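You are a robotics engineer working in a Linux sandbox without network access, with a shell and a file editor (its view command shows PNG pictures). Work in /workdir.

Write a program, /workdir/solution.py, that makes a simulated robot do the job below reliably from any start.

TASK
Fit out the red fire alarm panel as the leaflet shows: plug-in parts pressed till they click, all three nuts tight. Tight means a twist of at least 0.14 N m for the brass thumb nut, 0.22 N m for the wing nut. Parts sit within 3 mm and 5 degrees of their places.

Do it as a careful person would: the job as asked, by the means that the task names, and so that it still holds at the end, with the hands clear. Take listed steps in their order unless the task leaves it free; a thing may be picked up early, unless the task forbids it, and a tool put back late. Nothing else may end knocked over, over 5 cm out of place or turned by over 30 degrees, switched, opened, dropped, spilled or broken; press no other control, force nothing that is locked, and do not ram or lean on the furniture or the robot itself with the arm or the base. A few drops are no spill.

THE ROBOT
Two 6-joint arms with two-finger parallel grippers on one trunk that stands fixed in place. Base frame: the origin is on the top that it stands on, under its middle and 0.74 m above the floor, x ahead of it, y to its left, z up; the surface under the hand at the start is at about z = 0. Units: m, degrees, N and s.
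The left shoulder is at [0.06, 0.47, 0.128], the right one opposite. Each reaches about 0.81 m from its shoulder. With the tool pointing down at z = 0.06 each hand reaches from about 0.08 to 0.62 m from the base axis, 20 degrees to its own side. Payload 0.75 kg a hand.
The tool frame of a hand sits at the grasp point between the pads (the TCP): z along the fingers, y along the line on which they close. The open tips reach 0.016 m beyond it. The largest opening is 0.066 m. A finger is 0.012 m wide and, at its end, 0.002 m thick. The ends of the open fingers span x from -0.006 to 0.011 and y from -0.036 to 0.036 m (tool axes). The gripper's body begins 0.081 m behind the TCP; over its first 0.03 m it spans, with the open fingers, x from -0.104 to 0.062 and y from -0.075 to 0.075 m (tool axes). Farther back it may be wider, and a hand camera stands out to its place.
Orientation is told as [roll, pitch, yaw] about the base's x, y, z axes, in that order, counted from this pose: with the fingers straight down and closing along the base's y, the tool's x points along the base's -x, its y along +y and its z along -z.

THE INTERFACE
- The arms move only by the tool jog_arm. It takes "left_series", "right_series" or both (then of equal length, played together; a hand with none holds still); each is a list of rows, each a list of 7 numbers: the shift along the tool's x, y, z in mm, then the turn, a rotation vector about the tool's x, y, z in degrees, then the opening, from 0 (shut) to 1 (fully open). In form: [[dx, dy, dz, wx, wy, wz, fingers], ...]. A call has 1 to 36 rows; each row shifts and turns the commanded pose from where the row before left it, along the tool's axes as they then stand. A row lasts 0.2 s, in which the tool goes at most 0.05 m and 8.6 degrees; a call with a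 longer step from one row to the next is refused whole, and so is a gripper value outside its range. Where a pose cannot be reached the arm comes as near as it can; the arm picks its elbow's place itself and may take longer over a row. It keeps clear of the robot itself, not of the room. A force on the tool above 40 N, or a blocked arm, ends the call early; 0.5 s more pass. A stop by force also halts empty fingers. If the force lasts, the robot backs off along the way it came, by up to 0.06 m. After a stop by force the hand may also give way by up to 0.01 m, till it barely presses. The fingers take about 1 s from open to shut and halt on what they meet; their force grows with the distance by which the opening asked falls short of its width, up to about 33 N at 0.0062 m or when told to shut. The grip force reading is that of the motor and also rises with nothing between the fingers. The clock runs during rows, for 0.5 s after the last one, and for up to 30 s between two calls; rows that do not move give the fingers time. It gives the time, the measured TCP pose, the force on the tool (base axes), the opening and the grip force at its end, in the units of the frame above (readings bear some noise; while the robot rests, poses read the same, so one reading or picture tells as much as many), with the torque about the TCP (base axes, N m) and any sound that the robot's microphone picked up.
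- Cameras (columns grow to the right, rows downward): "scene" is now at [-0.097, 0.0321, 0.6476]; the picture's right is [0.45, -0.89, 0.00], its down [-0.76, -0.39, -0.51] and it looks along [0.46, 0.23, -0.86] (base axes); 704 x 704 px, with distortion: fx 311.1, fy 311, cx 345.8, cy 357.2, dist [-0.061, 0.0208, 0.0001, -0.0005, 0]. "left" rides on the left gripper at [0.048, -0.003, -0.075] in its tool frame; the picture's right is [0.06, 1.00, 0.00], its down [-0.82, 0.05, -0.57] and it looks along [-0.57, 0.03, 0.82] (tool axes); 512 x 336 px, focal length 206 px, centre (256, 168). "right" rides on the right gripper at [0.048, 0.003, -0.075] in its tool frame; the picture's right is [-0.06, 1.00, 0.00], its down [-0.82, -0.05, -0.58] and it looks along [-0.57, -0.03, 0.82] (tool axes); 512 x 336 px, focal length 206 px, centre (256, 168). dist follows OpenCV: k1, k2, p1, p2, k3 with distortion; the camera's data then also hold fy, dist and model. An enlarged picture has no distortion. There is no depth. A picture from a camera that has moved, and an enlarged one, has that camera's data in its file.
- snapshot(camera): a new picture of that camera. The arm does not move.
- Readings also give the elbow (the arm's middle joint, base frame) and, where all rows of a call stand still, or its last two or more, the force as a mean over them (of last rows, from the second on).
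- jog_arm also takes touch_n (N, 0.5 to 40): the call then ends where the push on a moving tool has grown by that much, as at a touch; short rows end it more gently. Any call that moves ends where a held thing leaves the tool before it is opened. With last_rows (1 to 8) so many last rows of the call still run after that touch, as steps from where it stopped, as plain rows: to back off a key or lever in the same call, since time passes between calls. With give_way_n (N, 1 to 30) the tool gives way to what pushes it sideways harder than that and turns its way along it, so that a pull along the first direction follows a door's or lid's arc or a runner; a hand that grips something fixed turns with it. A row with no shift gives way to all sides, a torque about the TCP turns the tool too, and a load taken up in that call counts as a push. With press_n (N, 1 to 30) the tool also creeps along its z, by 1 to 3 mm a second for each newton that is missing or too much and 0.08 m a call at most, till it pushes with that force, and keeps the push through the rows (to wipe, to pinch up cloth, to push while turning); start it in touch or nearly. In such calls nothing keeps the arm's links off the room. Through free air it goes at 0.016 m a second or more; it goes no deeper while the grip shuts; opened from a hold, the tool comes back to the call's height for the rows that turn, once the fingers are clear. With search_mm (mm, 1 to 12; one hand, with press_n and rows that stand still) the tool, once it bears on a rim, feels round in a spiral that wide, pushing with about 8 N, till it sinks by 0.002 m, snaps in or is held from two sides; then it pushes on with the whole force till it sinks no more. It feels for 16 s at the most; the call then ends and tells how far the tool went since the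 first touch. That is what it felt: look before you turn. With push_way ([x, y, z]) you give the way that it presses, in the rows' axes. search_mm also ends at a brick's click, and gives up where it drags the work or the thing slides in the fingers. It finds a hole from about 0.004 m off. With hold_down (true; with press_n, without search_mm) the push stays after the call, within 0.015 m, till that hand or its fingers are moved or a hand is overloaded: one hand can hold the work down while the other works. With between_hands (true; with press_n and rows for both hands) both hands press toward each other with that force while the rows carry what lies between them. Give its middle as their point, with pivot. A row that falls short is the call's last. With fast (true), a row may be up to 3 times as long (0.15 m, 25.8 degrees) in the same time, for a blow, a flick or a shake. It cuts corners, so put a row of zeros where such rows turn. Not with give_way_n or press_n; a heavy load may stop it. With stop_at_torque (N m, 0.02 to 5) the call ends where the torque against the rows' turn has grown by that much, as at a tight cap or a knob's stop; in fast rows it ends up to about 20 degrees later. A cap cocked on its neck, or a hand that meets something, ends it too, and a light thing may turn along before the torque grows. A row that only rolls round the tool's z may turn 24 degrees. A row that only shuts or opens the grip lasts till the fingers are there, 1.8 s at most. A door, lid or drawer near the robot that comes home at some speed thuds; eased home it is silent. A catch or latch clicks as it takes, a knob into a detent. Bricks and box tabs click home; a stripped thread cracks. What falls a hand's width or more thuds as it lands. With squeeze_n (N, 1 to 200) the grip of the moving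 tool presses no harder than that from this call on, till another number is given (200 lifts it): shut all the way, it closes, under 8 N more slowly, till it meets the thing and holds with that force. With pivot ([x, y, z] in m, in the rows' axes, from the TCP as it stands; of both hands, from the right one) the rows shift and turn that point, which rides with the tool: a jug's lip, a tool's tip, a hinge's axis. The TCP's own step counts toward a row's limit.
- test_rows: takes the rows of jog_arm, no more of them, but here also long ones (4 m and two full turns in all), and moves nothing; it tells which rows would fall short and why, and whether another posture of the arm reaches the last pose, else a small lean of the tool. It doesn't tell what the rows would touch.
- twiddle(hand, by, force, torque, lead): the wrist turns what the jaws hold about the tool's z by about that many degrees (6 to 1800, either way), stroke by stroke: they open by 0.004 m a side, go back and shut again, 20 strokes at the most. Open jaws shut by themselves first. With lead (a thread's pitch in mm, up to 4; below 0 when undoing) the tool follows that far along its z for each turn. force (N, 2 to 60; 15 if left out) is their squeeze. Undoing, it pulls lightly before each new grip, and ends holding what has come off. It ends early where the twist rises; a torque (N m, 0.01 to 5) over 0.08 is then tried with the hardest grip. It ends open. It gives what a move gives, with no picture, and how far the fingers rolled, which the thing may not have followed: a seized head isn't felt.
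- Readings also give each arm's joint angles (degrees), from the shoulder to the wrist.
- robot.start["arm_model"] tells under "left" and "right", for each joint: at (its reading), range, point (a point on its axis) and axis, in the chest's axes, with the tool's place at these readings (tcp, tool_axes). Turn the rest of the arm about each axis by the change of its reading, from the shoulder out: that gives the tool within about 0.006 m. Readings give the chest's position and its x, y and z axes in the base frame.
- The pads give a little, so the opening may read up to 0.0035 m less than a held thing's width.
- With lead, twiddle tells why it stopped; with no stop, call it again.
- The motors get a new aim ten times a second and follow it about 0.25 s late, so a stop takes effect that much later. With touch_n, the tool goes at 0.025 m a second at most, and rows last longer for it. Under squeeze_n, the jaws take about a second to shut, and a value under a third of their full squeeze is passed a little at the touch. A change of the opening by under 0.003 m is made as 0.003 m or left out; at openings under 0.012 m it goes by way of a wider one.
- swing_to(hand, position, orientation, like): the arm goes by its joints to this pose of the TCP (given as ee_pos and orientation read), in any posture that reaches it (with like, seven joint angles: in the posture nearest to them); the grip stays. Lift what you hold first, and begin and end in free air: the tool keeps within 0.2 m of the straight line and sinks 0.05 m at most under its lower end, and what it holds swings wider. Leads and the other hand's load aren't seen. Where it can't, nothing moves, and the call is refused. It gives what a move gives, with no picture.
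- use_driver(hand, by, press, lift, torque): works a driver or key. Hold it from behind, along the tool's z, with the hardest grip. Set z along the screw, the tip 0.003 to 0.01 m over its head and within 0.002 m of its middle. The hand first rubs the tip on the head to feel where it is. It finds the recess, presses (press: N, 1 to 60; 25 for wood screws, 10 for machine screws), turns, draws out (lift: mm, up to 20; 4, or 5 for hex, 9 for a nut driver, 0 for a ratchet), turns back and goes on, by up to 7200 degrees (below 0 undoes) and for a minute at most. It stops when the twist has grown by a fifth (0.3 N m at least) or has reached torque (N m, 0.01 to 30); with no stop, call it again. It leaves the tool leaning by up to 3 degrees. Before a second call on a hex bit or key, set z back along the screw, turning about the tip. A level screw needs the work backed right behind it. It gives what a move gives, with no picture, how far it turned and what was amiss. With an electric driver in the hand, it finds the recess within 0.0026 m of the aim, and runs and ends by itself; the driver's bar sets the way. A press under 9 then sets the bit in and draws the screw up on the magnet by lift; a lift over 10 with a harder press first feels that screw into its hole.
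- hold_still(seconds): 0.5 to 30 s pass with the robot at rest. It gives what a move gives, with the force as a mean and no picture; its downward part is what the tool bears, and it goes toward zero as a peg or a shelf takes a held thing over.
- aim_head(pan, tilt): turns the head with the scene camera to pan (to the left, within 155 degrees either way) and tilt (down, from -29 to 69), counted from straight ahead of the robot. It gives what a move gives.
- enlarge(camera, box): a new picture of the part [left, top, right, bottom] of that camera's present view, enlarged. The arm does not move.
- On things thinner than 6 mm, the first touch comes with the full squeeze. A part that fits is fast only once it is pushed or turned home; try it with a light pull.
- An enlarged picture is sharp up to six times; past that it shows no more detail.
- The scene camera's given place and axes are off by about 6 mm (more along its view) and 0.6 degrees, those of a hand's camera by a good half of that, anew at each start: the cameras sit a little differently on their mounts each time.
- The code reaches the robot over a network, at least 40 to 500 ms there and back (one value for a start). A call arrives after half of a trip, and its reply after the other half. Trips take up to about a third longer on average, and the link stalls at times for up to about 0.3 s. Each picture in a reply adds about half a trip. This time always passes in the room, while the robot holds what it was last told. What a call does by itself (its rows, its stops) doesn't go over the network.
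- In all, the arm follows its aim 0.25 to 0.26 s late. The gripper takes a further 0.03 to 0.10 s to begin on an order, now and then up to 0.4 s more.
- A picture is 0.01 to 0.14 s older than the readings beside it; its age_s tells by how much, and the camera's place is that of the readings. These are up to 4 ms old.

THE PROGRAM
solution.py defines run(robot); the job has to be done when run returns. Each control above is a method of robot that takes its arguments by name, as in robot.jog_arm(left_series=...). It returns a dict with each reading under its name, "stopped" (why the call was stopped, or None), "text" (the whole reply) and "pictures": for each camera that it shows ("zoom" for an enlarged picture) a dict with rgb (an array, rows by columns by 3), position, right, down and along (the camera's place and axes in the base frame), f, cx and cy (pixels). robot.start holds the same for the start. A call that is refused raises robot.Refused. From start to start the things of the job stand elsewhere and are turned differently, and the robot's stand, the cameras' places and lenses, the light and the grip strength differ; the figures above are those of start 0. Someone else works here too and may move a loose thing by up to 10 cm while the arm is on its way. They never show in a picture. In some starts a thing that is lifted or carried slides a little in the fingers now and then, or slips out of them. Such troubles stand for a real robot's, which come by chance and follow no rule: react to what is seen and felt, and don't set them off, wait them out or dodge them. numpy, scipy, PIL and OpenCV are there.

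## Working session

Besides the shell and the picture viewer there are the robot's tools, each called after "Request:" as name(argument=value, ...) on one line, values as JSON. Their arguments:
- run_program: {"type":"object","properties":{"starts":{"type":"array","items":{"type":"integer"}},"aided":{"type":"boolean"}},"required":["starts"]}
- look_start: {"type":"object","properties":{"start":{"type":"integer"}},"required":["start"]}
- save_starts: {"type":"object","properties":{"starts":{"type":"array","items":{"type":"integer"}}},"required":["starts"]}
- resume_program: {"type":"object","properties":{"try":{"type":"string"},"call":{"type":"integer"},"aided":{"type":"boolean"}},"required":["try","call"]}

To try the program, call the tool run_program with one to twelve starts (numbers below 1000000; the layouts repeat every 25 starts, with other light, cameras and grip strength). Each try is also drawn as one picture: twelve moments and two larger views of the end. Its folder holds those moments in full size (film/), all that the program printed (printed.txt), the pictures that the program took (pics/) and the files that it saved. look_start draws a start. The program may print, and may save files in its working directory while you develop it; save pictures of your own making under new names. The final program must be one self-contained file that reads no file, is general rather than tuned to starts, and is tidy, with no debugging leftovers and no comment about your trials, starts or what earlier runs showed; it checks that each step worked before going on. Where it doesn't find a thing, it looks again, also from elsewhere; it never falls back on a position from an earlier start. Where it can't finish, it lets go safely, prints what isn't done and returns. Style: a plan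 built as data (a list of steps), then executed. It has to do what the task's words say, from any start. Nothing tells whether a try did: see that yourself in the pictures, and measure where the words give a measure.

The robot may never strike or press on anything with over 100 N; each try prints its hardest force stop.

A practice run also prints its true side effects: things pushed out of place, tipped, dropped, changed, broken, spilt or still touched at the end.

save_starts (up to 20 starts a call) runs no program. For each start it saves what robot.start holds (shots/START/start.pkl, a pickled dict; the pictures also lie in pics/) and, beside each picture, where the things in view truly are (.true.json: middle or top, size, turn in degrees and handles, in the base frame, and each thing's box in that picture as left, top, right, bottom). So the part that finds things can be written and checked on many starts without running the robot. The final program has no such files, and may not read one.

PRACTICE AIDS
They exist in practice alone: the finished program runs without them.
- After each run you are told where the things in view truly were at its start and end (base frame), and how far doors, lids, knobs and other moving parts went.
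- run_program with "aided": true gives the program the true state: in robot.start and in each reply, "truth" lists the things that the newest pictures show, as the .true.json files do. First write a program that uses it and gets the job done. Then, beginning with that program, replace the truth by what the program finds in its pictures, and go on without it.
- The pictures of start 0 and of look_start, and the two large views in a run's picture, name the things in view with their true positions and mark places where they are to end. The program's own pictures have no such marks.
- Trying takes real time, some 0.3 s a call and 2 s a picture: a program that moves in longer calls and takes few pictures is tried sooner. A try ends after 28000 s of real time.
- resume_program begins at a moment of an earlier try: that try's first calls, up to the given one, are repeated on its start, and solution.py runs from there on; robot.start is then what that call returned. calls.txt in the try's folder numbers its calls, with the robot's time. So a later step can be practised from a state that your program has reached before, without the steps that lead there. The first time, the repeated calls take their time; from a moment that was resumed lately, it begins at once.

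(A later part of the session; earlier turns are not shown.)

View /workdir/tmp/a.png

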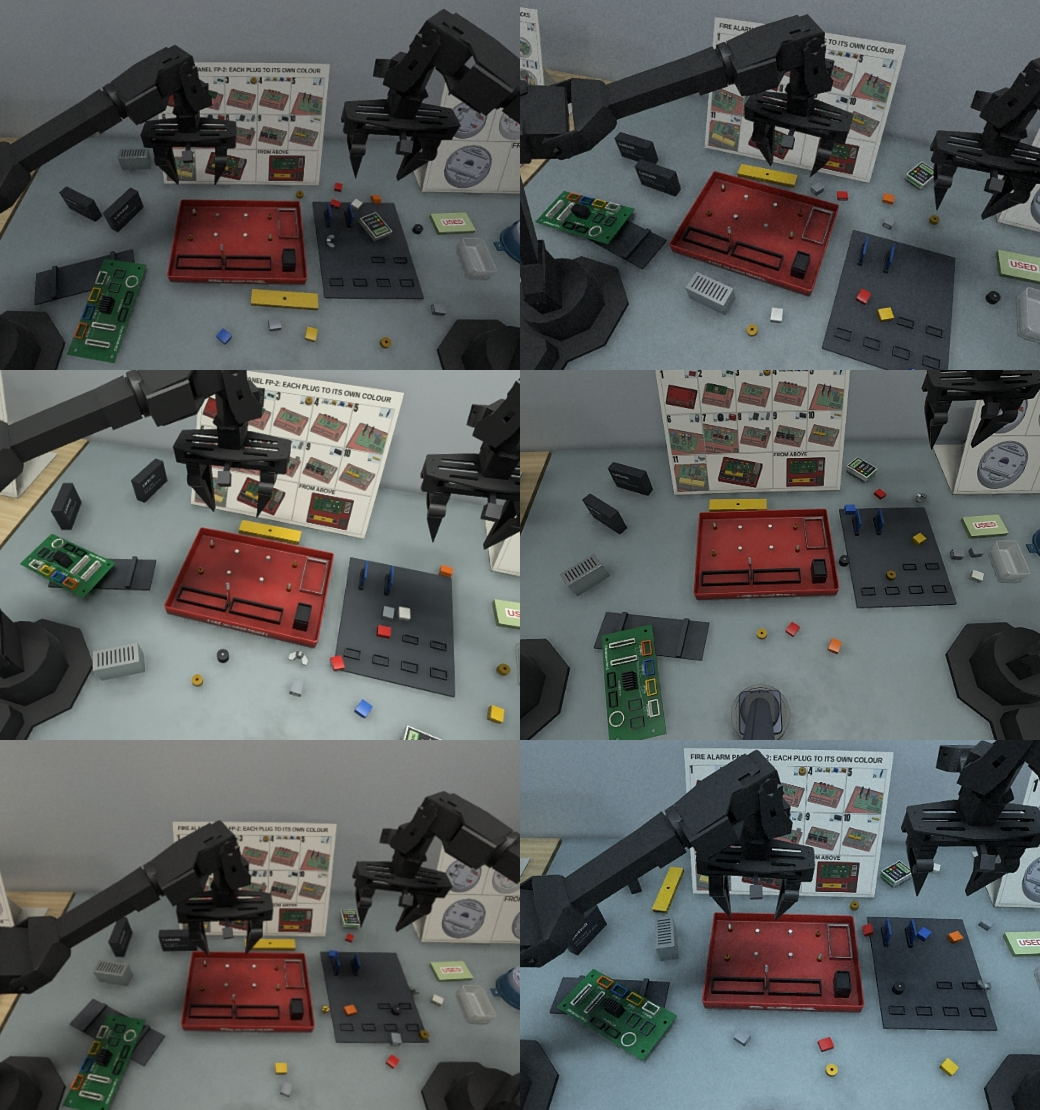

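```bash
cd /workdir && cat > solution.py <<'EOF'
def run(robot):
    for y in (120,165,210):
        for x in (232,280,328,376):
            r=robot.enlarge(camera='scene', box=[x,y,x+64,y+64])
    r=robot.enlarge(camera='scene', box=[225,80,445,300])
EOF
```

```text
(no output)
```

Request:
run_program(starts=[4])

```text
start 4: the program ran to its end; ended at 1 s after 13 calls; force stops 0; side effects: none; picture: runs/003_start4/film.png
truly, at the start (base frame, m): red panel case middle [0.35, -0.02, 0.042], turned -90.0 degrees; main circuit board middle [0.068, 0.238, 0.023], turned -168.0 degrees; standby battery middle [0.576, 0.309, 0.031], turned -113.0 degrees; standby battery middle [0.464, 0.353, 0.031], turned 53.0 degrees; power supply middle [0.301, 0.368, 0.023], turned -142.0 degrees; yellow battery strap middle [0.498, 0.04, 0.006], turned -92.0 degrees; orange terminal plug middle [0.127, -0.149, 0.007], turned -26.0 degrees; blue terminal plug middle [0.47, -0.231, 0.013], turned -90.0 degrees; yellow terminal plug middle [0.375, -0.378, 0.013], turned -58.0 degrees; white terminal plug middle [0.275, -0.487, 0.007], turned -118.0 degrees; blue zone card middle [0.42, -0.237, 0.026], turned -90.0 degrees; blue zone card middle [0.42, -0.289, 0.026], turned -90.0 degrees; grey relay middle [0.34, -0.507, 0.008], turned 93.0 degrees; grey relay middle [0.334, -0.46, 0.008], turned -95.0 degrees; red fuse carrier middle [0.167, -0.069, 0.005], turned -38.0 degrees; red fuse carrier middle [0.526, -0.319, 0.005], turned 35.0 degrees
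truly, at the end (base frame, m): red panel case middle [0.35, -0.02, 0.042], turned -90.0 degrees; main circuit board middle [0.068, 0.238, 0.023], turned -168.0 degrees; standby battery middle [0.576, 0.309, 0.031], turned -113.0 degrees; standby battery middle [0.464, 0.353, 0.031], turned 53.0 degrees; power supply middle [0.301, 0.368, 0.023], turned -142.0 degrees; yellow battery strap middle [0.498, 0.04, 0.006], turned -92.0 degrees; orange terminal plug middle [0.127, -0.149, 0.007], turned -26.0 degrees; blue terminal plug middle [0.47, -0.231, 0.013], turned -90.0 degrees; yellow terminal plug middle [0.375, -0.378, 0.013], turned -58.0 degrees; white terminal plug middle [0.275, -0.487, 0.007], turned -118.0 degrees; blue zone card middle [0.42, -0.237, 0.026], turned -90.0 degrees; blue zone card middle [0.42, -0.289, 0.026], turned -90.0 degrees; grey relay middle [0.34, -0.507, 0.008], turned 93.0 degrees; grey relay middle [0.334, -0.46, 0.008], turned -95.0 degrees; red fuse carrier middle [0.167, -0.069, 0.005], turned -38.0 degrees; red fuse carrier middle [0.526, -0.319, 0.005], turned 35.0 degrees
```

```bash
cd /workdir && python3 - <<'EOF'
import cv2, numpy as np, json
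# rectify the leaflet from the zooms
d='runs/003_start4/pics/'
import glob
cams=[(json.load(open(f)),cv2.imread(f[:-5]+'.png')) for f in sorted(glob.glob(d+'*zoom.json'))]
# mosaic in the undistorted image plane at 8x
F=311*7.5
W,H=1750,1300
u0,v0=-0.39*F,-0.83*F
uu,vv=np.meshgrid(np.arange(W),np.arange(H))
x=(uu+u0)/F;y=(vv+v0)/F
out=np.zeros((H,W,3),np.uint8)
for c,im in cams[::-1]:
    mx=(x*c['f']+c['cx']).astype(np.float32);my=(y*c['f']+c['cy']).astype(np.float32)
    w=cv2.remap(im,mx,my,cv2.INTER_AREA)
    m=(mx>1)&(mx<im.shape[1]-2)&(my>1)&(my<im.shape[0]-2)
    out[m]=w[m]
cv2.imwrite('tmp/a.png',out)
EOF
```

```text
(no output)
```

View /workdir/tmp/a.png

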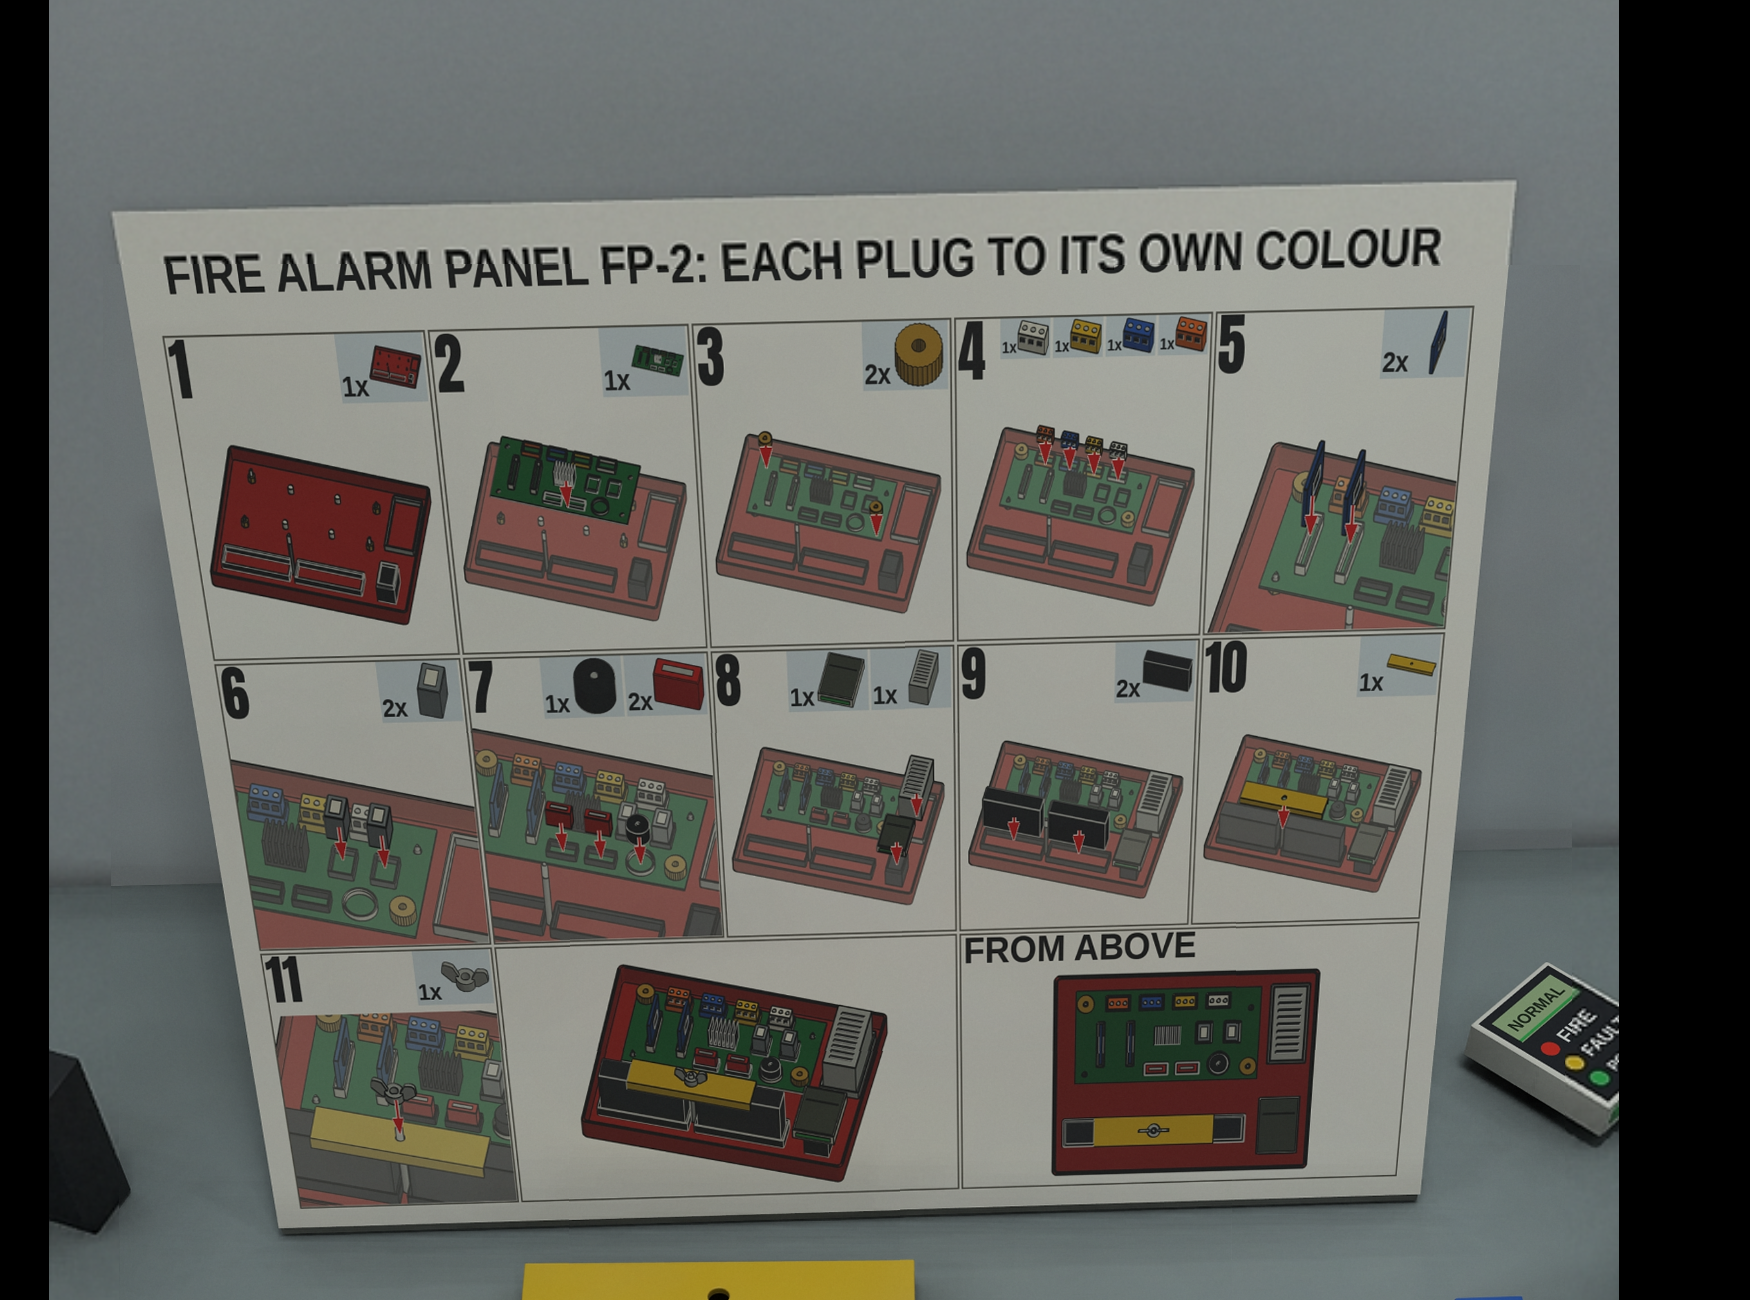

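```bash
cd /workdir && cat > solution.py <<'EOF'
import time, numpy as np
def run(robot):
    def jog(rows, **k):
        t=time.time()
        r=robot.jog_arm(left_series=rows, **k)
        print(np.round(np.sum(rows,0)[:6],1), '->', r['left_ee_pos'], r['left_orientation'], r['left_force'], r['left_joint angles'], r['clock'], list(r['pictures']), round(time.time()-t,2))
        return r
    print([a for a in dir(robot) if not a.startswith('_')])
    r=jog([[0,0,0,0,0,0,1]])
    print(r['text']); print(r.keys())
    r=jog([[0,-40,0,0,0,0,1]]*8)
    r=jog([[0,0,30,0,0,0,1]]*5)
    r=jog([[0,0,0,0,0,0,1]]*3)
    for i in range(6): jog([[1,0,0,0,0,0,1]])
    for i in range(8): jog([[-1,0,0,0,0,0,1]])
    for i in range(6): jog([[0,1,0,0,0,0,1]])
    for i in range(8): jog([[0,-1,0,0,0,0,1]])
    for i in range(6): jog([[0,0,-1,0,0,0,1]])
    t=time.time()
    r=robot.snapshot(camera='left'); print(time.time()-t, r['text'], r.keys())
    t=time.time()
    r=robot.enlarge(camera='left', box=[156,68,356,268]); print(time.time()-t, r['text'], r['pictures']['zoom']['rgb'].shape)
    t=time.time()
    r=robot.hold_still(seconds=1); print(time.time()-t, r['text'])
    r=robot.test_rows(left_series=[[0,-600,0,0,0,0,1]]); print(r)
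    r=robot.aim_head(pan=30,tilt=55); print(r['text'], list(r['pictures']))
EOF
```

```text
(no output)
```

Request:
run_program(starts=[4])

```text
start 4: the program ran to its end; ended at 36 s after 43 calls; force stops 0; side effects: none; picture: runs/004_start4/film.png
truly, at the start (base frame, m): red panel case middle [0.35, -0.02, 0.042], turned -90.0 degrees; main circuit board middle [0.068, 0.238, 0.023], turned -168.0 degrees; standby battery middle [0.576, 0.309, 0.031], turned -113.0 degrees; standby battery middle [0.464, 0.353, 0.031], turned 53.0 degrees; power supply middle [0.301, 0.368, 0.023], turned -142.0 degrees; yellow battery strap middle [0.498, 0.04, 0.006], turned -92.0 degrees; orange terminal plug middle [0.127, -0.149, 0.007], turned -26.0 degrees; blue terminal plug middle [0.47, -0.231, 0.013], turned -90.0 degrees; yellow terminal plug middle [0.375, -0.378, 0.013], turned -58.0 degrees; white terminal plug middle [0.275, -0.487, 0.007], turned -118.0 degrees; blue zone card middle [0.42, -0.237, 0.026], turned -90.0 degrees; blue zone card middle [0.42, -0.289, 0.026], turned -90.0 degrees; grey relay middle [0.34, -0.507, 0.008], turned 93.0 degrees; grey relay middle [0.334, -0.46, 0.008], turned -95.0 degrees; red fuse carrier middle [0.167, -0.069, 0.005], turned -38.0 degrees; red fuse carrier middle [0.526, -0.319, 0.005], turned 35.0 degrees
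truly, at the end (base frame, m): red panel case middle [0.35, -0.02, 0.042], turned -90.0 degrees; main circuit board middle [0.068, 0.238, 0.023], turned -168.0 degrees; standby battery middle [0.576, 0.309, 0.031], turned -113.0 degrees; standby battery middle [0.464, 0.353, 0.031], turned 53.0 degrees; power supply middle [0.301, 0.368, 0.023], turned -142.0 degrees; yellow battery strap middle [0.498, 0.04, 0.006], turned -92.0 degrees; orange terminal plug middle [0.127, -0.149, 0.007], turned -26.0 degrees; blue terminal plug middle [0.47, -0.231, 0.013], turned -90.0 degrees; yellow terminal plug middle [0.375, -0.378, 0.013], turned -58.0 degrees; white terminal plug middle [0.275, -0.487, 0.007], turned -118.0 degrees; blue zone card middle [0.42, -0.237, 0.026], turned -90.0 degrees; blue zone card middle [0.42, -0.289, 0.026], turned -90.0 degrees; grey relay middle [0.34, -0.507, 0.008], turned 93.0 degrees; grey relay middle [0.334, -0.46, 0.008], turned -95.0 degrees; red fuse carrier middle [0.167, -0.069, 0.005], turned -38.0 degrees; red fuse carrier middle [0.526, -0.319, 0.005], turned 35.0 degrees
 [-9.5, 10.3, -4.7] [43.6, 22.8, 0.0, 76.2, -0.2, 81.7, 43.4] 30.1 [] 0.54
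[ 0  0 -1  0  0  0] -> [0.3968, 0.1496, 0.1346] [0.7, 0.5, -0.2] [-7.3, 8.9, -4.8] [43.6, 22.8, 0.0, 76.2, -0.2, 81.8, 43.4] 30.8 [] 0.52
[ 0  0 -1  0  0  0] -> [0.397, 0.1497, 0.1359] [0.7, 0.5, -0.2] [-9.2, 8.9, -4.5] [43.7, 22.9, 0.0, 75.9, -0.2, 82.1, 43.4] 31.8 [] 0.63
[ 0  0 -1  0  0  0] -> [0.3972, 0.1494, 0.1373] [0.7, 0.5, -0.2] [-9.3, 8.4, -4.0] [43.7, 22.9, 0.0, 75.6, -0.2, 82.4, 43.4] 32.6 [] 0.54
0.6362135410308838 taken dict_keys(['stopped', 'text', 'taken', 'pictures'])
0.4849414825439453 1.68 times; it has an f, cx and cy of its own (336, 512, 3)
0.9198925495147705 clock: 34.3
left_ee_pos: [0.3974, 0.1492, 0.1376]
left_orientation: [0.7, 0.4, -0.2]
left_force: [-7.8, 8.4, -3.1]
left_mean force: [-8.62, 8.4, -4.45]
left_ft_torque: [-0.22, -0.2, 0.0]
left_opening: 0.066
left_gripper_force: 0.0
left_joint angles: [43.7, 22.9, 0.0, 75.5, -0.2, 82.4, 43.4]
left_elbow: [0.184, 0.352, 0.381]
right_ee_pos: [0.369, -0.3276, 0.2886]
right_orientation: [-0.1, 0.4, 0.0]
right_force: [1.1, 0.5, 0.9]
right_mean force: [1.31, 0.79, 1.22]
right_ft_torque: [-0.06, 0.09, 0.01]
right_opening: 0.066
right_gripper_force: 0.0
right_joint angles: [24.8, -2.3, 0.0, 81.2, 0.0, 101.6, 24.7]
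right_elbow: [0.1031, -0.4502, 0.43]
chest position: [-0.0001, 0.0, 0.128]
chest axes: [[1.0, 0.0, 0.0], [0.0, 1.0, 0.0], [0.0, 0.0, 1.0]]
head pan, tilt: [-2.1, 61.3]
{'stopped': None, 'text': 'left hand would fall short: row 1 (row 1: the arm is stretched; short by 0.465 m and 0.0 degrees; no clear posture reaches the last pose from here)', 'left hand would fall short': 'row 1 (row 1: the arm is stretched; short by 0.465 m and 0.0 degrees; no clear posture reaches the last pose from here)', 'pictures': {}}
clock: 35.8
left_ee_pos: [0.3975, 0.1492, 0.138]
left_orientation: [0.7, 0.4, -0.2]
left_force: [-7.1, 7.8, -2.8]
left_ft_torque: [-0.16, -0.19, -0.02]
left_opening: 0.066
left_gripper_force: 0.1
left_joint angles: [43.7, 22.9, 0.0, 75.5, -0.2, 82.4, 43.4]
left_elbow: [0.184, 0.352, 0.381]
right_ee_pos: [0.369, -0.3276, 0.2886]
right_orientation: [-0.1, 0.3, 0.0]
right_force: [0.5, 1.1, 0.8]
right_ft_torque: [-0.04, 0.08, 0.02]
right_opening: 0.066
right_gripper_force: 0.0
right_joint angles: [24.8, -2.3, 0.0, 81.2, 0.0, 101.6, 24.7]
right_elbow: [0.1031, -0.4502, 0.43]
chest position: [-0.0001, 0.0, 0.128]
chest axes: [[1.0, 0.0, 0.0], [0.0, 1.0, 0.0], [0.0, 0.0, 1.0]]
head pan, tilt: [30.0, 55.1] []
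```

```bash
cd /workdir; cat runs/004*/printed.txt | cut -c1-260; ls runs/004*/pics
```

```text
['Refused', 'start']
[0 0 0 0 0 0] -> [0.3968, 0.4702, 0.2844] [-0.1, 0.6, -0.1] [3.9, 0.8, 3.8] [-0.1, -3.0, 0.0, 82.8, 0.1, 100.9, -0.2] 0.8 [] 0.73
clock: 0.8
left_ee_pos: [0.3968, 0.4702, 0.2844]
left_orientation: [-0.1, 0.6, -0.1]
left_force: [3.9, 0.8, 3.8]
left_mean force: [3.34, 0.07, 2.79]
left_ft_torque: [0.07, 0.2, -0.01]
left_opening: 0.066
left_gripper_force: 0.1
left_joint angles: [-0.1, -3.0, 0.0, 82.8, 0.1, 100.9, -0.2]
left_elbow: [0.1039, 0.4701, 0.4309]
right_ee_pos: [0.3691, -0.3273, 0.289]
right_orientation: [-0.1, 0.4, 0.0]
right_force: [-0.2, -0.1, 0.1]
right_mean force: [0.39, -0.39, 0.15]
right_ft_torque: [-0.06, 0.1, 0.01]
right_opening: 0.066
right_gripper_force: 0.0
right_joint angles: [24.8, -2.3, 0.0, 81.0, 0.1, 101.7, 24.7]
right_elbow: [0.1031, -0.4502, 0.43]
left joints allow a turn about the tool's z of: [170.0, -170.0]
chest position: [-0.0001, 0.0, 0.128]
chest axes: [[1.0, 0.0, 0.0], [0.0, 1.0, 0.0], [0.0, 0.0, 1.0]]
head pan, tilt: [-2.1, 61.3]
dict_keys(['stopped', 'text', 'clock', 'left_ee_pos', 'left_orientation', 'left_force', 'left_mean force', 'left_ft_torque', 'left_opening', 'left_gripper_force', 'left_joint angles', 'left_elbow', 'right_ee_pos', 'right_orientation', 'right_force', 'right_mea
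[   0 -320    0    0    0    0] -> [0.3934, 0.1515, 0.2866] [0.4, 0.2, -0.3] [-14.2, 14.4, -12.5] [43.7, 26.2, 0.0, 41.2, -0.1, 113.0, 43.4] 3.1 [] 1.76
[  0   0 150   0   0   0] -> [0.3967, 0.1516, 0.1287] [1.0, 0.8, -0.2] [7.7, -6.7, 2.7] [43.5, 23.1, 0.0, 76.9, -0.2, 81.2, 43.3] 4.6 [] 1.1
[0 0 0 0 0 0] -> [0.3966, 0.1519, 0.1276] [1.0, 0.8, -0.2] [7.9, -8.1, 3.2] [43.5, 23.1, 0.0, 77.2, -0.2, 81.0, 43.3] 5.8 [] 0.75
[1 0 0 0 0 0] -> [0.3959, 0.1527, 0.1266] [1.1, 0.9, -0.2] [9.3, -8.6, 2.3] [43.5, 23.1, 0.0, 77.4, -0.2, 81.0, 43.3] 6.6 [] 1.38
[1 0 0 0 0 0] -> [0.3957, 0.1529, 0.1262] [1.1, 0.9, -0.2] [9.7, -8.6, 2.9] [43.5, 23.0, 0.0, 77.5, -0.2, 81.0, 43.2] 7.3 [] 0.64
[1 0 0 0 0 0] -> [0.3948, 0.152, 0.1263] [1.1, 0.9, -0.2] [10.1, -8.2, 2.4] [43.6, 23.0, 0.0, 77.5, -0.2, 80.9, 43.4] 8.1 [] 0.59
[1 0 0 0 0 0] -> [0.3938, 0.1522, 0.125] [1.3, 1.1, -0.2] [11.3, -10.4, 2.3] [43.7, 23.0, 0.0, 77.8, -0.2, 80.9, 43.4] 8.9 [] 0.54
[1 0 0 0 0 0] -> [0.3917, 0.1515, 0.1241] [1.4, 1.2, -0.2] [12.4, -11.3, 1.8] [43.9, 23.0, 0.0, 78.0, -0.2, 80.9, 43.7] 9.7 [] 0.56
[1 0 0 0 0 0] -> [0.3912, 0.1519, 0.1234] [1.5, 1.3, -0.2] [12.5, -11.5, 2.4] [43.9, 23.0, 0.0, 78.2, -0.2, 80.8, 43.7] 10.5 [] 0.57
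[-1  0  0  0  0  0] -> [0.3911, 0.1519, 0.1234] [1.5, 1.3, -0.2] [7.1, -4.6, -0.3] [43.9, 22.9, 0.0, 78.2, -0.2, 80.8, 43.7] 11.2 [] 0.54
[-1  0  0  0  0  0] -> [0.391, 0.1518, 0.1235] [1.5, 1.2, -0.2] [6.5, -5.6, -0.9] [43.9, 22.9, 0.0, 78.3, -0.2, 80.8, 43.7] 12.0 [] 1.29
[-1  0  0  0  0  0] -> [0.391, 0.1518, 0.1237] [1.4, 1.2, -0.2] [0.8, -1.6, -3.5] [43.9, 22.9, 0.0, 78.2, -0.2, 80.8, 43.7] 12.9 [] 0.58
[-1  0  0  0  0  0] -> [0.3911, 0.1517, 0.1239] [1.4, 1.2, -0.2] [-4.5, 3.6, -5.8] [43.9, 22.9, 0.0, 78.2, -0.2, 80.8, 43.7] 13.7 [] 0.51
[-1  0  0  0  0  0] -> [0.392, 0.1507, 0.1254] [1.2, 1.0, -0.2] [-6.5, 4.9, -5.7] [43.9, 22.9, 0.0, 77.9, -0.2, 80.9, 43.7] 14.4 [] 0.5
[-1  0  0  0  0  0] -> [0.3929, 0.1507, 0.1264] [1.2, 0.9, -0.1] [-6.7, 5.4, -5.3] [43.9, 22.9, 0.0, 77.7, -0.2, 80.9, 43.7] 15.2 [] 0.52
[-1  0  0  0  0  0] -> [0.3938, 0.1506, 0.1273] [1.1, 0.8, -0.1] [-6.9, 6.7, -6.1] [43.8, 22.9, 0.0, 77.6, -0.2, 80.9, 43.7] 16.0 [] 0.51
[-1  0  0  0  0  0] -> [0.3949, 0.1508, 0.1282] [1.0, 0.7, -0.1] [-8.7, 6.3, -5.2] [43.7, 22.9, 0.0, 77.4, -0.2, 81.0, 43.6] 16.7 [] 0.53
[0 1 0 0 0 0] -> [0.3952, 0.1512, 0.1284] [1.0, 0.7, -0.1] [-5.6, 5.4, -4.5] [43.6, 22.9, 0.0, 77.3, -0.2, 81.1, 43.5] 17.6 [] 1.35
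[0 1 0 0 0 0] -> [0.3955, 0.1517, 0.1287] [1.0, 0.7, -0.1] [0.8, -1.0, -2.8] [43.6, 22.9, 0.0, 77.3, -0.2, 81.1, 43.5] 18.5 [] 0.64
[0 1 0 0 0 0] -> [0.3962, 0.1526, 0.1286] [1.0, 0.7, -0.1] [6.4, -6.3, 2.8] [43.5, 22.9, 0.0, 77.3, -0.2, 81.1, 43.3] 19.3 [] 0.56
[0 1 0 0 0 0] -> [0.3962, 0.1532, 0.1278] [1.1, 0.9, -0.1] [7.6, -7.8, 1.7] [43.4, 22.9, 0.0, 77.5, -0.2, 81.1, 43.3] 20.0 [] 0.59
[0 1 0 0 0 0] -> [0.3966, 0.1541, 0.128] [1.1, 0.9, -0.1] [5.4, -5.7, 1.6] [43.3, 22.9, 0.0, 77.5, -0.2, 81.1, 43.2] 20.8 [] 0.59
[0 1 0 0 0 0] -> [0.3974, 0.155, 0.1276] [1.1, 0.9, -0.1] [9.4, -9.6, 3.3] [43.1, 22.8, 0.0, 77.5, -0.2, 81.1, 43.1] 21.6 [] 0.74
[ 0 -1  0  0  0  0] -> [0.3971, 0.1556, 0.1266] [1.2, 0.9, 0.0] [6.9, -7.4, 2.0] [43.1, 22.8, 0.0, 77.7, -0.2, 80.9, 43.0] 22.4 [] 0.64
[ 0 -1  0  0  0  0] -> [0.3971, 0.1556, 0.1266] [1.2, 0.9, 0.0] [1.3, -0.1, -1.4] [43.1, 22.8, 0.0, 77.7, -0.2, 80.9, 43.0] 23.1 [] 1.47
[ 0 -1  0  0  0  0] -> [0.3969, 0.1553, 0.1268] [1.1, 0.9, -0.1] [-2.9, 2.7, -3.9] [43.1, 22.8, 0.0, 77.7, -0.2, 80.9, 43.0] 23.9 [] 0.64
[ 0 -1  0  0  0  0] -> [0.3966, 0.1544, 0.1273] [1.1, 0.8, -0.2] [-7.3, 7.4, -7.1] [43.3, 22.8, 0.0, 77.6, -0.2, 81.0, 43.1] 24.7 [] 0.52
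[ 0 -1  0  0  0  0] -> [0.3965, 0.154, 0.1276] [1.1, 0.8, -0.2] [-5.0, 4.8, -4.3] [43.3, 22.8, 0.0, 77.6, -0.2, 81.0, 43.1] 25.4 [] 0.54
[ 0 -1  0  0  0  0] -> [0.3957, 0.1526, 0.1281] [1.0, 0.8, -0.2] [-6.5, 7.5, -4.6] [43.5, 22.8, 0.0, 77.5, -0.2, 81.0, 43.3] 26.2 [] 0.57
[ 0 -1  0  0  0  0] -> [0.3957, 0.1522, 0.1289] [1.0, 0.7, -0.2] [-7.3, 6.5, -4.1] [43.5, 22.8, 0.0, 77.3, -0.2, 81.1, 43.3] 27.0 [] 0.52
[ 0 -1  0  0  0  0] -> [0.3965, 0.1509, 0.1307] [0.8, 0.5, -0.2] [-8.7, 9.4, -4.8] [43.6, 22.8, 0.0, 77.0, -0.2, 81.1, 43.3] 27.8 [] 0.56
[ 0  0 -1  0  0  0] -> [0.3959, 0.1505, 0.1316] [0.8, 0.5, -0.2] [-8.6, 8.3, -4.9] [43.6, 22.8, 0.0, 76.8, -0.2, 81.4, 43.4] 28.5 [] 1.26
[ 0  0 -1  0  0  0] -> [0.3968, 0.1498, 0.1335] [0.7, 0.4, -0.2] [-9.1, 11.0, -4.2] [43.6, 22.8, 0.0, 76.4, -0.2, 81.5, 43.4] 29.3 [] 0.52
[ 0  0 -1  0  0  0] -> [0.397, 0.1495, 0.1345] [0.7, 0.4, -0.2] [-9.5, 10.3, -4.7] [43.6, 22.8, 0.0, 76.2, -0.2, 81.7, 43.4] 30.1 [] 0.54
[ 0  0 -1  0  0  0] -> [0.3968, 0.1496, 0.1346] [0.7, 0.5, -0.2] [-7.3, 8.9, -4.8] [43.6, 22.8, 0.0, 76.2, -0.2, 81.8, 43.4] 30.8 [] 0.52
[ 0  0 -1  0  0  0] -> [0.397, 0.1497, 0.1359] [0.7, 0.5, -0.2] [-9.2, 8.9, -4.5] [43.7, 22.9, 0.0, 75.9, -0.2, 82.1, 43.4] 31.8 [] 0.63
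[ 0  0 -1  0  0  0] -> [0.3972, 0.1494, 0.1373] [0.7, 0.5, -0.2] [-9.3, 8.4, -4.0] [43.7, 22.9, 0.0, 75.6, -0.2, 82.4, 43.4] 32.6 [] 0.54
0.6362135410308838 taken dict_keys(['stopped', 'text', 'taken', 'pictures'])
0.4849414825439453 1.68 times; it has an f, cx and cy of its own (336, 512, 3)
0.9198925495147705 clock: 34.3
left_ee_pos: [0.3974, 0.1492, 0.1376]
left_orientation: [0.7, 0.4, -0.2]
left_force: [-7.8, 8.4, -3.1]
left_mean force: [-8.62, 8.4, -4.45]
left_ft_torque: [-0.22, -0.2, 0.0]
left_opening: 0.066
left_gripper_force: 0.0
left_joint angles: [43.7, 22.9, 0.0, 75.5, -0.2, 82.4, 43.4]
left_elbow: [0.184, 0.352, 0.381]
right_ee_pos: [0.369, -0.3276, 0.2886]
right_orientation: [-0.1, 0.4, 0.0]
right_force: [1.1, 0.5, 0.9]
right_mean force: [1.31, 0.79, 1.22]
right_ft_torque: [-0.06, 0.09, 0.01]
right_opening: 0.066
right_gripper_force: 0.0
right_joint angles: [24.8, -2.3, 0.0, 81.2, 0.0, 101.6, 24.7]
right_elbow: [0.1031, -0.4502, 0.43]
chest position: [-0.0001, 0.0, 0.128]
chest axes: [[1.0, 0.0, 0.0], [0.0, 1.0, 0.0], [0.0, 0.0, 1.0]]
head pan, tilt: [-2.1, 61.3]
{'stopped': None, 'text': 'left hand would fall short: row 1 (row 1: the arm is stretched; short by 0.465 m and 0.0 degrees; no clear posture reaches the last pose from here)', 'left hand would fall short': 'row 1 (row 1: the arm is stretched; short by 0.465 m
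clock: 35.8
left_ee_pos: [0.3975, 0.1492, 0.138]
left_orientation: [0.7, 0.4, -0.2]
left_force: [-7.1, 7.8, -2.8]
left_ft_torque: [-0.16, -0.19, -0.02]
left_opening: 0.066
left_gripper_force: 0.1
left_joint angles: [43.7, 22.9, 0.0, 75.5, -0.2, 82.4, 43.4]
left_elbow: [0.184, 0.352, 0.381]
right_ee_pos: [0.369, -0.3276, 0.2886]
right_orientation: [-0.1, 0.3, 0.0]
right_force: [0.5, 1.1, 0.8]
right_ft_torque: [-0.04, 0.08, 0.02]
right_opening: 0.066
right_gripper_force: 0.0
right_joint angles: [24.8, -2.3, 0.0, 81.2, 0.0, 101.6, 24.7]
right_elbow: [0.1031, -0.4502, 0.43]
chest position: [-0.0001, 0.0, 0.128]
chest axes: [[1.0, 0.0, 0.0], [0.0, 1.0, 0.0], [0.0, 0.0, 1.0]]
head pan, tilt: [30.0, 55.1] []
000_left.json
000_left.png
000_right.json
000_right.png
000_scene.json
000_scene.png
044_left.json
044_left.png
045_zoom.json
045_zoom.png
```

```bash
mkdir -p /workdir/dev && cd /workdir && cat > dev/base.py <<'EOF'
import time, pickle, math
import numpy as np, cv2
from scipy.spatial.transform import Rotation as Rot
np.set_printoptions(precision=4, suppress=True, linewidth=200)
R0=np.diag([-1.,1,-1])
def pose(R=None,p=(0,0,0)):
    T=np.eye(4)
    if R is not None: T[:3,:3]=R
    T[:3,3]=p
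    return T
def rpy(o): return Rot.from_euler('xyz',o,degrees=True).as_matrix()@R0
def inv(T): return pose(T[:3,:3].T,-T[:3,:3].T@T[:3,3])
def rv(R): return Rot.from_matrix(R).as_rotvec()
def rm(v): return Rot.from_rotvec(v).as_matrix()
def tool(p,yaw=0,tilt=0,roll=0):
    return pose(rm([0,0,np.radians(yaw)])@rm([0,np.radians(tilt),0])@rm([np.radians(roll),0,0])@R0,p)
LOG=[]
class Arm:
    def __init__(s,robot,side):
        s.robot=robot;s.side=side;s.take(robot.start);s.cmd=s.read.copy();s.grip=1.0
    def take(s,r):
        s.r=r
        s.read=pose(rpy(r[s.side+'_orientation']),r[s.side+'_ee_pos']);s.q=np.array(r[s.side+'_joint angles'])
    def rows(s,T,step=.04,turn=8):
        d=T[:3,3]-s.cmd[:3,3];w=rv(s.cmd[:3,:3].T@T[:3,:3])
        n=max(1,int(np.ceil(max(np.linalg.norm(d)/step,np.degrees(np.linalg.norm(w))/turn))))
        out=[];R=s.cmd[:3,:3]
        for i in range(n):
            out.append([*map(float,R.T@d/n*1000),*map(float,np.degrees(w/n)),s.grip]);R=R@rm(w/n)
        s.cmd=T.copy()
        return out
    def play(s,rows,**k):
        for i in range(0,len(rows),36):
            r=s.robot.jog_arm(**{s.side+'_series':rows[i:i+36]},**k);s.take(r)
            if r['stopped']: print('STOP',r['stopped']);break
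        return r
    def go(s,*Ts,step=.04,turn=8,still=0,**k):
        rows=sum((s.rows(T,step,turn) for T in Ts),[])+[[0]*6+[s.grip]]*still
        return s.play(rows,**k)
    def fingers(s,w,**k):
        s.grip=w;return s.play([[0]*6+[w]],**k)
    def shot(s,tag='',box=None):
        r=s.robot.snapshot(camera=s.side) if box is None else s.robot.enlarge(camera=s.side,box=box)
        p=dict(r['pictures'][s.side if box is None else 'zoom']);p.update(tag=tag,side=s.side,read=s.read,q=s.q,cmd=s.cmd.copy(),reply={k:v for k,v in s.r.items() if k not in('pictures','text','arm_model')})
        LOG.append(p);return p
    def zoom(s,tag,P,k):
        c=LOG[-1] if LOG and LOG[-1].get('side')==s.side and LOG[-1]['f']<210 else s.shot(tag)
        d=np.array(P)-c['position'];u=c['cx']+c['f']*(d@c['right'])/(d@c['along']);v=c['cy']+c['f']*(d@c['down'])/(d@c['along'])
        w,h=256/k,168/k;u=np.clip(u,w,512-w);v=np.clip(v,h,336-h)
        return s.shot(tag,[float(u-w),float(v-h),float(u+w),float(v+h)])
def scene(robot,tag='',box=None):
    r=robot.snapshot(camera='scene') if box is None else robot.enlarge(camera='scene',box=[float(b) for b in box])
    p=dict(r['pictures']['scene' if box is None else 'zoom']);p.update(tag=tag,side='scene');LOG.append(p);return p
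def proj(c,P):
    d=np.array(P)-c['position'];x=(d@c['right'])/(d@c['along']);y=(d@c['down'])/(d@c['along'])
    if 'dist' in c:
        r2=x*x+y*y;k=1+c['dist'][0]*r2+c['dist'][1]*r2*r2;x=x*k;y=y*k
    return np.stack([c['cx']+c['f']*x,c['cy']+c['f']*y],-1)
def save(name='log.pkl'): pickle.dump(LOG,open(name,'wb'))
EOF
cat > dev/e1.py <<'EOF'
def run(robot):
    L=Arm(robot,'left');R=Arm(robot,'right')
    import os; print(os.getcwd(), os.listdir('.'), os.path.exists('/workdir/dev'))
    # gripper shape
    for yaw in (0,90,-90):
        L.go(tool([.3,.15,.25],yaw)); c=scene(robot,'g')
        u,v=proj(c,[.3,.15,.33]);scene(robot,'g',[u-110,v-110,u+110,v+110])
    L.go(tool([.25,.15,.25],-90,-60)); c=scene(robot,'g');u,v=proj(c,[.25,.2,.28]);scene(robot,'g',[u-110,v-110,u+110,v+110])
    L.go(tool([.25,.15,.25],-90,0))
    L.shot('open');L.fingers(0.);L.shot('shut');L.shot('shut',[171,112,341,224]);L.fingers(.4);L.shot('.4');L.fingers(1.)
    L.go(tool([.35,.05,.16],0,-20));L.shot('case')
    for P in ([.42,.1,.01],[.42,-.08,.01],[.3,.04,.03],[.28,-.13,.03]):
        L.shot('case');L.zoom('case',P,3)
    L.go(tool([.35,.25,.2],0),tool([.15,.25,.16],-60),tool([.10,.22,.10],-78,-10));L.shot('board')
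    for P in ([.03,.23,.03],[.07,.24,.03],[.12,.25,.03]):
        L.shot('board');L.zoom('board',P,2.5)
    L.go(tool([.15,.25,.25],-60),tool([.35,.45,.25],0))
    for n,P in dict(orange=[.127,-.149,.007],yellow=[.375,-.378,.013],relay=[.334,-.46,.008],fuse=[.167,-.069,.005]).items():
        for yaw in (0,90):
            R.go(pose(R.cmd[:3,:3],[*R.cmd[:2,3],.15]),tool([P[0],P[1],.15],yaw),tool([P[0],P[1],.07],yaw));R.shot(n);R.zoom(n,P,3)
    save()
EOF
cat dev/base.py dev/e1.py > solution.py
```

```text
(no output)
```

Request:
run_program(starts=[4])

```text
start 4: the program ran to its end; ended at 64 s after 63 calls; force stops 0; side effects: none; picture: runs/005_start4/film.png
truly, at the start (base frame, m): red panel case middle [0.35, -0.02, 0.042], turned -90.0 degrees; main circuit board middle [0.068, 0.238, 0.023], turned -168.0 degrees; standby battery middle [0.576, 0.309, 0.031], turned -113.0 degrees; standby battery middle [0.464, 0.353, 0.031], turned 53.0 degrees; power supply middle [0.301, 0.368, 0.023], turned -142.0 degrees; yellow battery strap middle [0.498, 0.04, 0.006], turned -92.0 degrees; orange terminal plug middle [0.127, -0.149, 0.007], turned -26.0 degrees; blue terminal plug middle [0.47, -0.231, 0.013], turned -90.0 degrees; yellow terminal plug middle [0.375, -0.378, 0.013], turned -58.0 degrees; white terminal plug middle [0.275, -0.487, 0.007], turned -118.0 degrees; blue zone card middle [0.42, -0.237, 0.026], turned -90.0 degrees; blue zone card middle [0.42, -0.289, 0.026], turned -90.0 degrees; grey relay middle [0.34, -0.507, 0.008], turned 93.0 degrees; grey relay middle [0.334, -0.46, 0.008], turned -95.0 degrees; red fuse carrier middle [0.167, -0.069, 0.005], turned -38.0 degrees; red fuse carrier middle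 [0.526, -0.319, 0.005], turned 35.0 degrees
truly, at the end (base frame, m): red panel case middle [0.35, -0.02, 0.042], turned -90.0 degrees; main circuit board middle [0.068, 0.238, 0.023], turned -168.0 degrees; standby battery middle [0.576, 0.309, 0.031], turned -113.0 degrees; standby battery middle [0.464, 0.353, 0.031], turned 53.0 degrees; power supply middle [0.301, 0.368, 0.023], turned -142.0 degrees; yellow battery strap middle [0.498, 0.04, 0.006], turned -92.0 degrees; orange terminal plug middle [0.127, -0.149, 0.007], turned -26.0 degrees; blue terminal plug middle [0.47, -0.231, 0.013], turned -90.0 degrees; yellow terminal plug middle [0.45, -0.37, 0.013], turned -70.0 degrees; white terminal plug middle [0.275, -0.487, 0.007], turned -118.0 degrees; blue zone card middle [0.42, -0.237, 0.026], turned -90.0 degrees; blue zone card middle [0.42, -0.289, 0.026], turned -90.0 degrees; grey relay middle [0.34, -0.507, 0.008], turned 93.0 degrees; grey relay middle [0.334, -0.46, 0.008], turned -95.0 degrees; red fuse carrier middle [0.167, -0.069, 0.005], turned -38.0 degrees; red fuse carrier middle [0.526, -0.319, 0.005], turned 35.0 degrees
/workdir/runs/005_start4 ['.link', 'solution.py', 'printed.txt', 'pics'] True
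```

```bash
cd /workdir && cat > dev/mont.py <<'EOF'
#!/usr/bin/env python3
"""mont.py RUN idx... [-c cols] [-s scale]  -> tmp/a.png from log.pkl"""
import sys,glob,pickle,cv2,numpy as np
def mont(ims,cols=3,s=1.0,out='/workdir/tmp/a.jpg',labels=None):
    ims=[cv2.resize(i,None,fx=s,fy=s,interpolation=cv2.INTER_AREA if s<1 else cv2.INTER_CUBIC) if s!=1 else i.copy() for i in ims]
    h=max(i.shape[0] for i in ims);w=max(i.shape[1] for i in ims);rows=-(-len(ims)//cols)
    M=np.zeros((h*rows,w*cols,3),np.uint8)
    for k,i in enumerate(ims):
        y,x=h*(k//cols),w*(k%cols);M[y:y+i.shape[0],x:x+i.shape[1]]=i
        if labels: cv2.putText(M,str(labels[k]),(x+3,y+14),0,.5,(0,255,0),1)
    cv2.imwrite(out,M[...,::-1],[cv2.IMWRITE_JPEG_QUALITY,93])
def load(run): return pickle.load(open(glob.glob(f'/workdir/runs/{run}*/log.pkl')[0],'rb'))
if __name__=='__main__':
    a=sys.argv[1:];cols=3;s=1.;g=1.
    if '-c' in a: i=a.index('-c');cols=int(a[i+1]);del a[i:i+2]
    if '-s' in a: i=a.index('-s');s=float(a[i+1]);del a[i:i+2]
    if '-g' in a: i=a.index('-g');g=float(a[i+1]);del a[i:i+2]
    L=load(a[0]);idx=[int(x) for x in a[1:]]
    if not idx: print([(i,p['tag'],round(p['f'])) for i,p in enumerate(L)])
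    else: mont([(255*(L[i]['rgb']/255.)**g).astype(np.uint8) for i in idx],cols,s,labels=[f"{i} {L[i]['tag']}" for i in idx])
EOF
python3 dev/mont.py 005; python3 dev/mont.py 005 1 3 5 7 -c 2 -g 0.6
```

```text
[(0, 'g', 341), (1, 'g', 1042), (2, 'g', 341), (3, 'g', 1042), (4, 'g', 341), (5, 'g', 1042), (6, 'g', 341), (7, 'g', 1043), (8, 'open', 206), (9, 'shut', 206), (10, 'shut', 617), (11, '.4', 206), (12, 'case', 206), (13, 'case', 206), (14, 'case', 617), (15, 'case', 206), (16, 'case', 617), (17, 'case', 206), (18, 'case', 617), (19, 'case', 206), (20, 'case', 617), (21, 'board', 206), (22, 'board', 206), (23, 'board', 514), (24, 'board', 206), (25, 'board', 514), (26, 'board', 206), (27, 'board', 514), (28, 'orange', 206), (29, 'orange', 617), (30, 'orange', 206), (31, 'orange', 617), (32, 'yellow', 206), (33, 'yellow', 617), (34, 'yellow', 206), (35, 'yellow', 617), (36, 'relay', 206), (37, 'relay', 617), (38, 'relay', 206), (39, 'relay', 617), (40, 'fuse', 206), (41, 'fuse', 617), (42, 'fuse', 206), (43, 'fuse', 617)]
```

View /workdir/tmp/a.jpg

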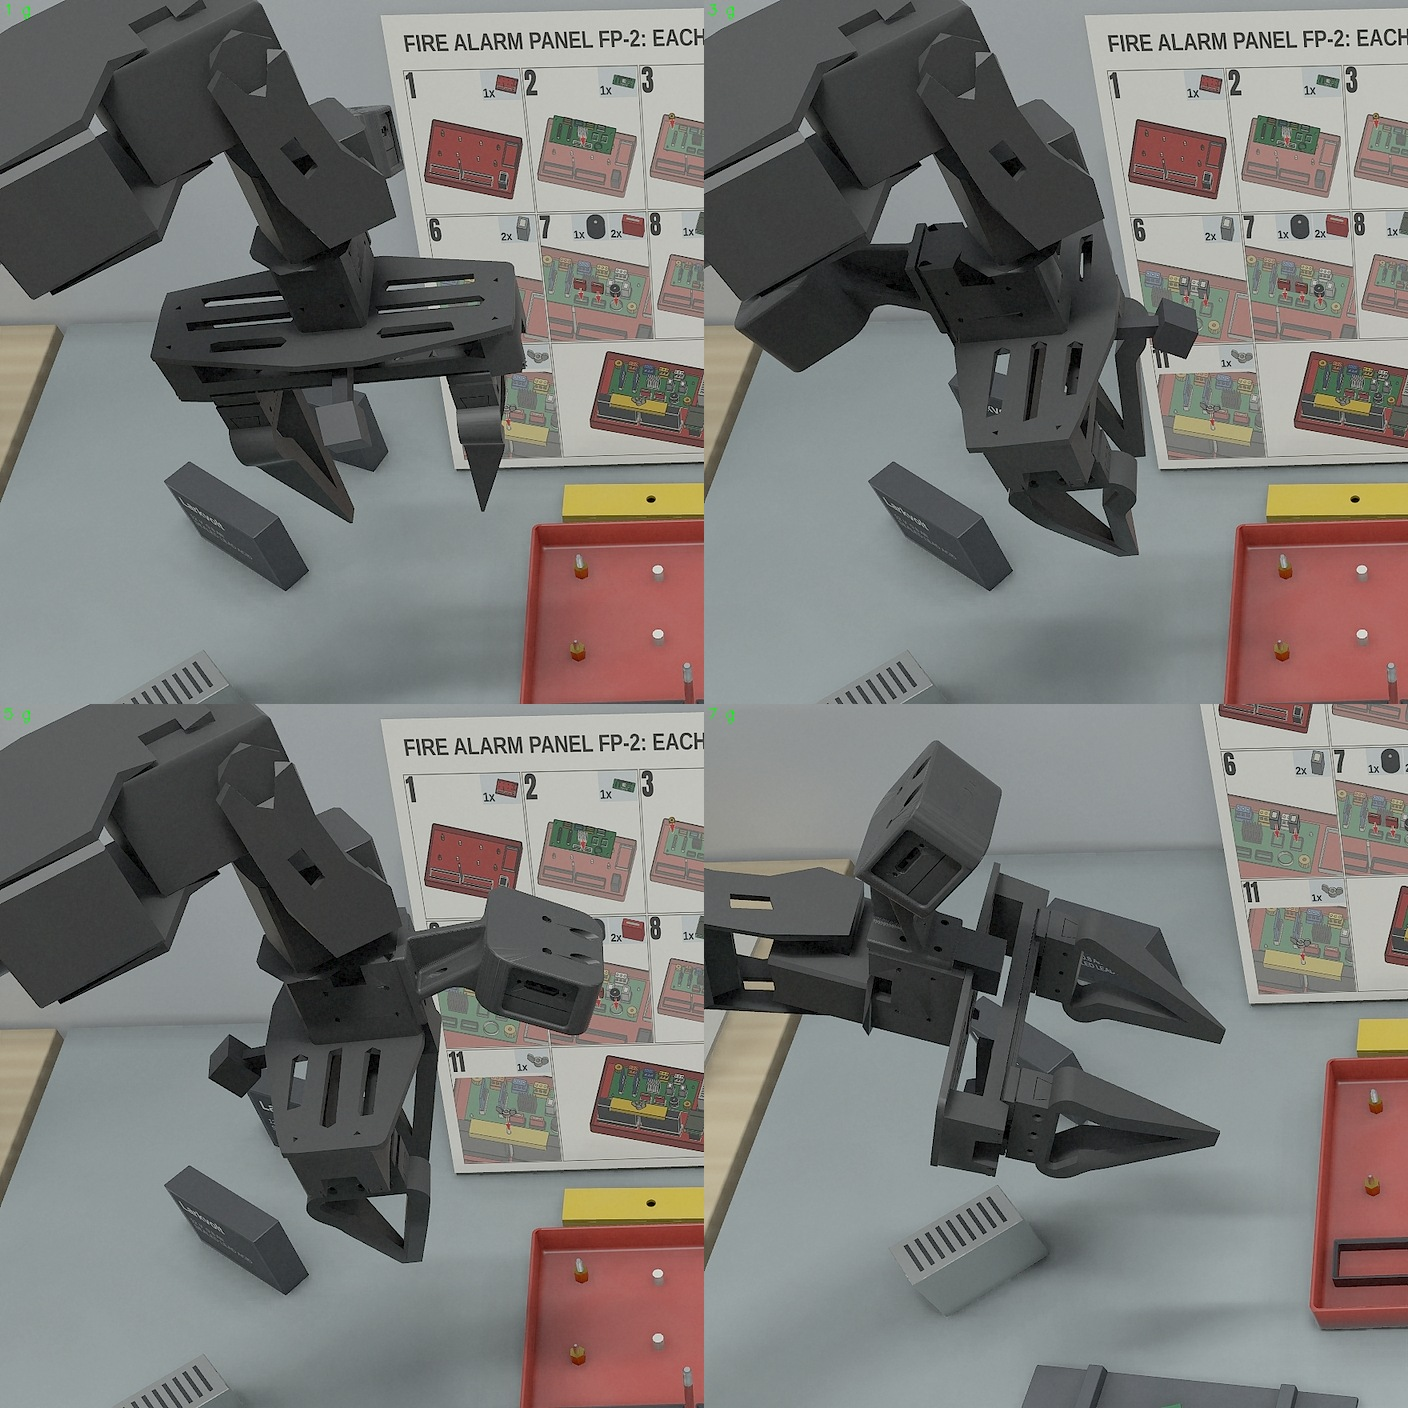

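```bash
cd /workdir && python3 dev/mont.py 005 8 9 10 12 14 16 18 20 21 23 25 27 -c 3 -g 0.7; cp tmp/a.jpg tmp/b.jpg; python3 dev/mont.py 005 28 29 31 33 35 36 37 39 41 43 -c 3 -g 0.8
```

```text
(no output)
```

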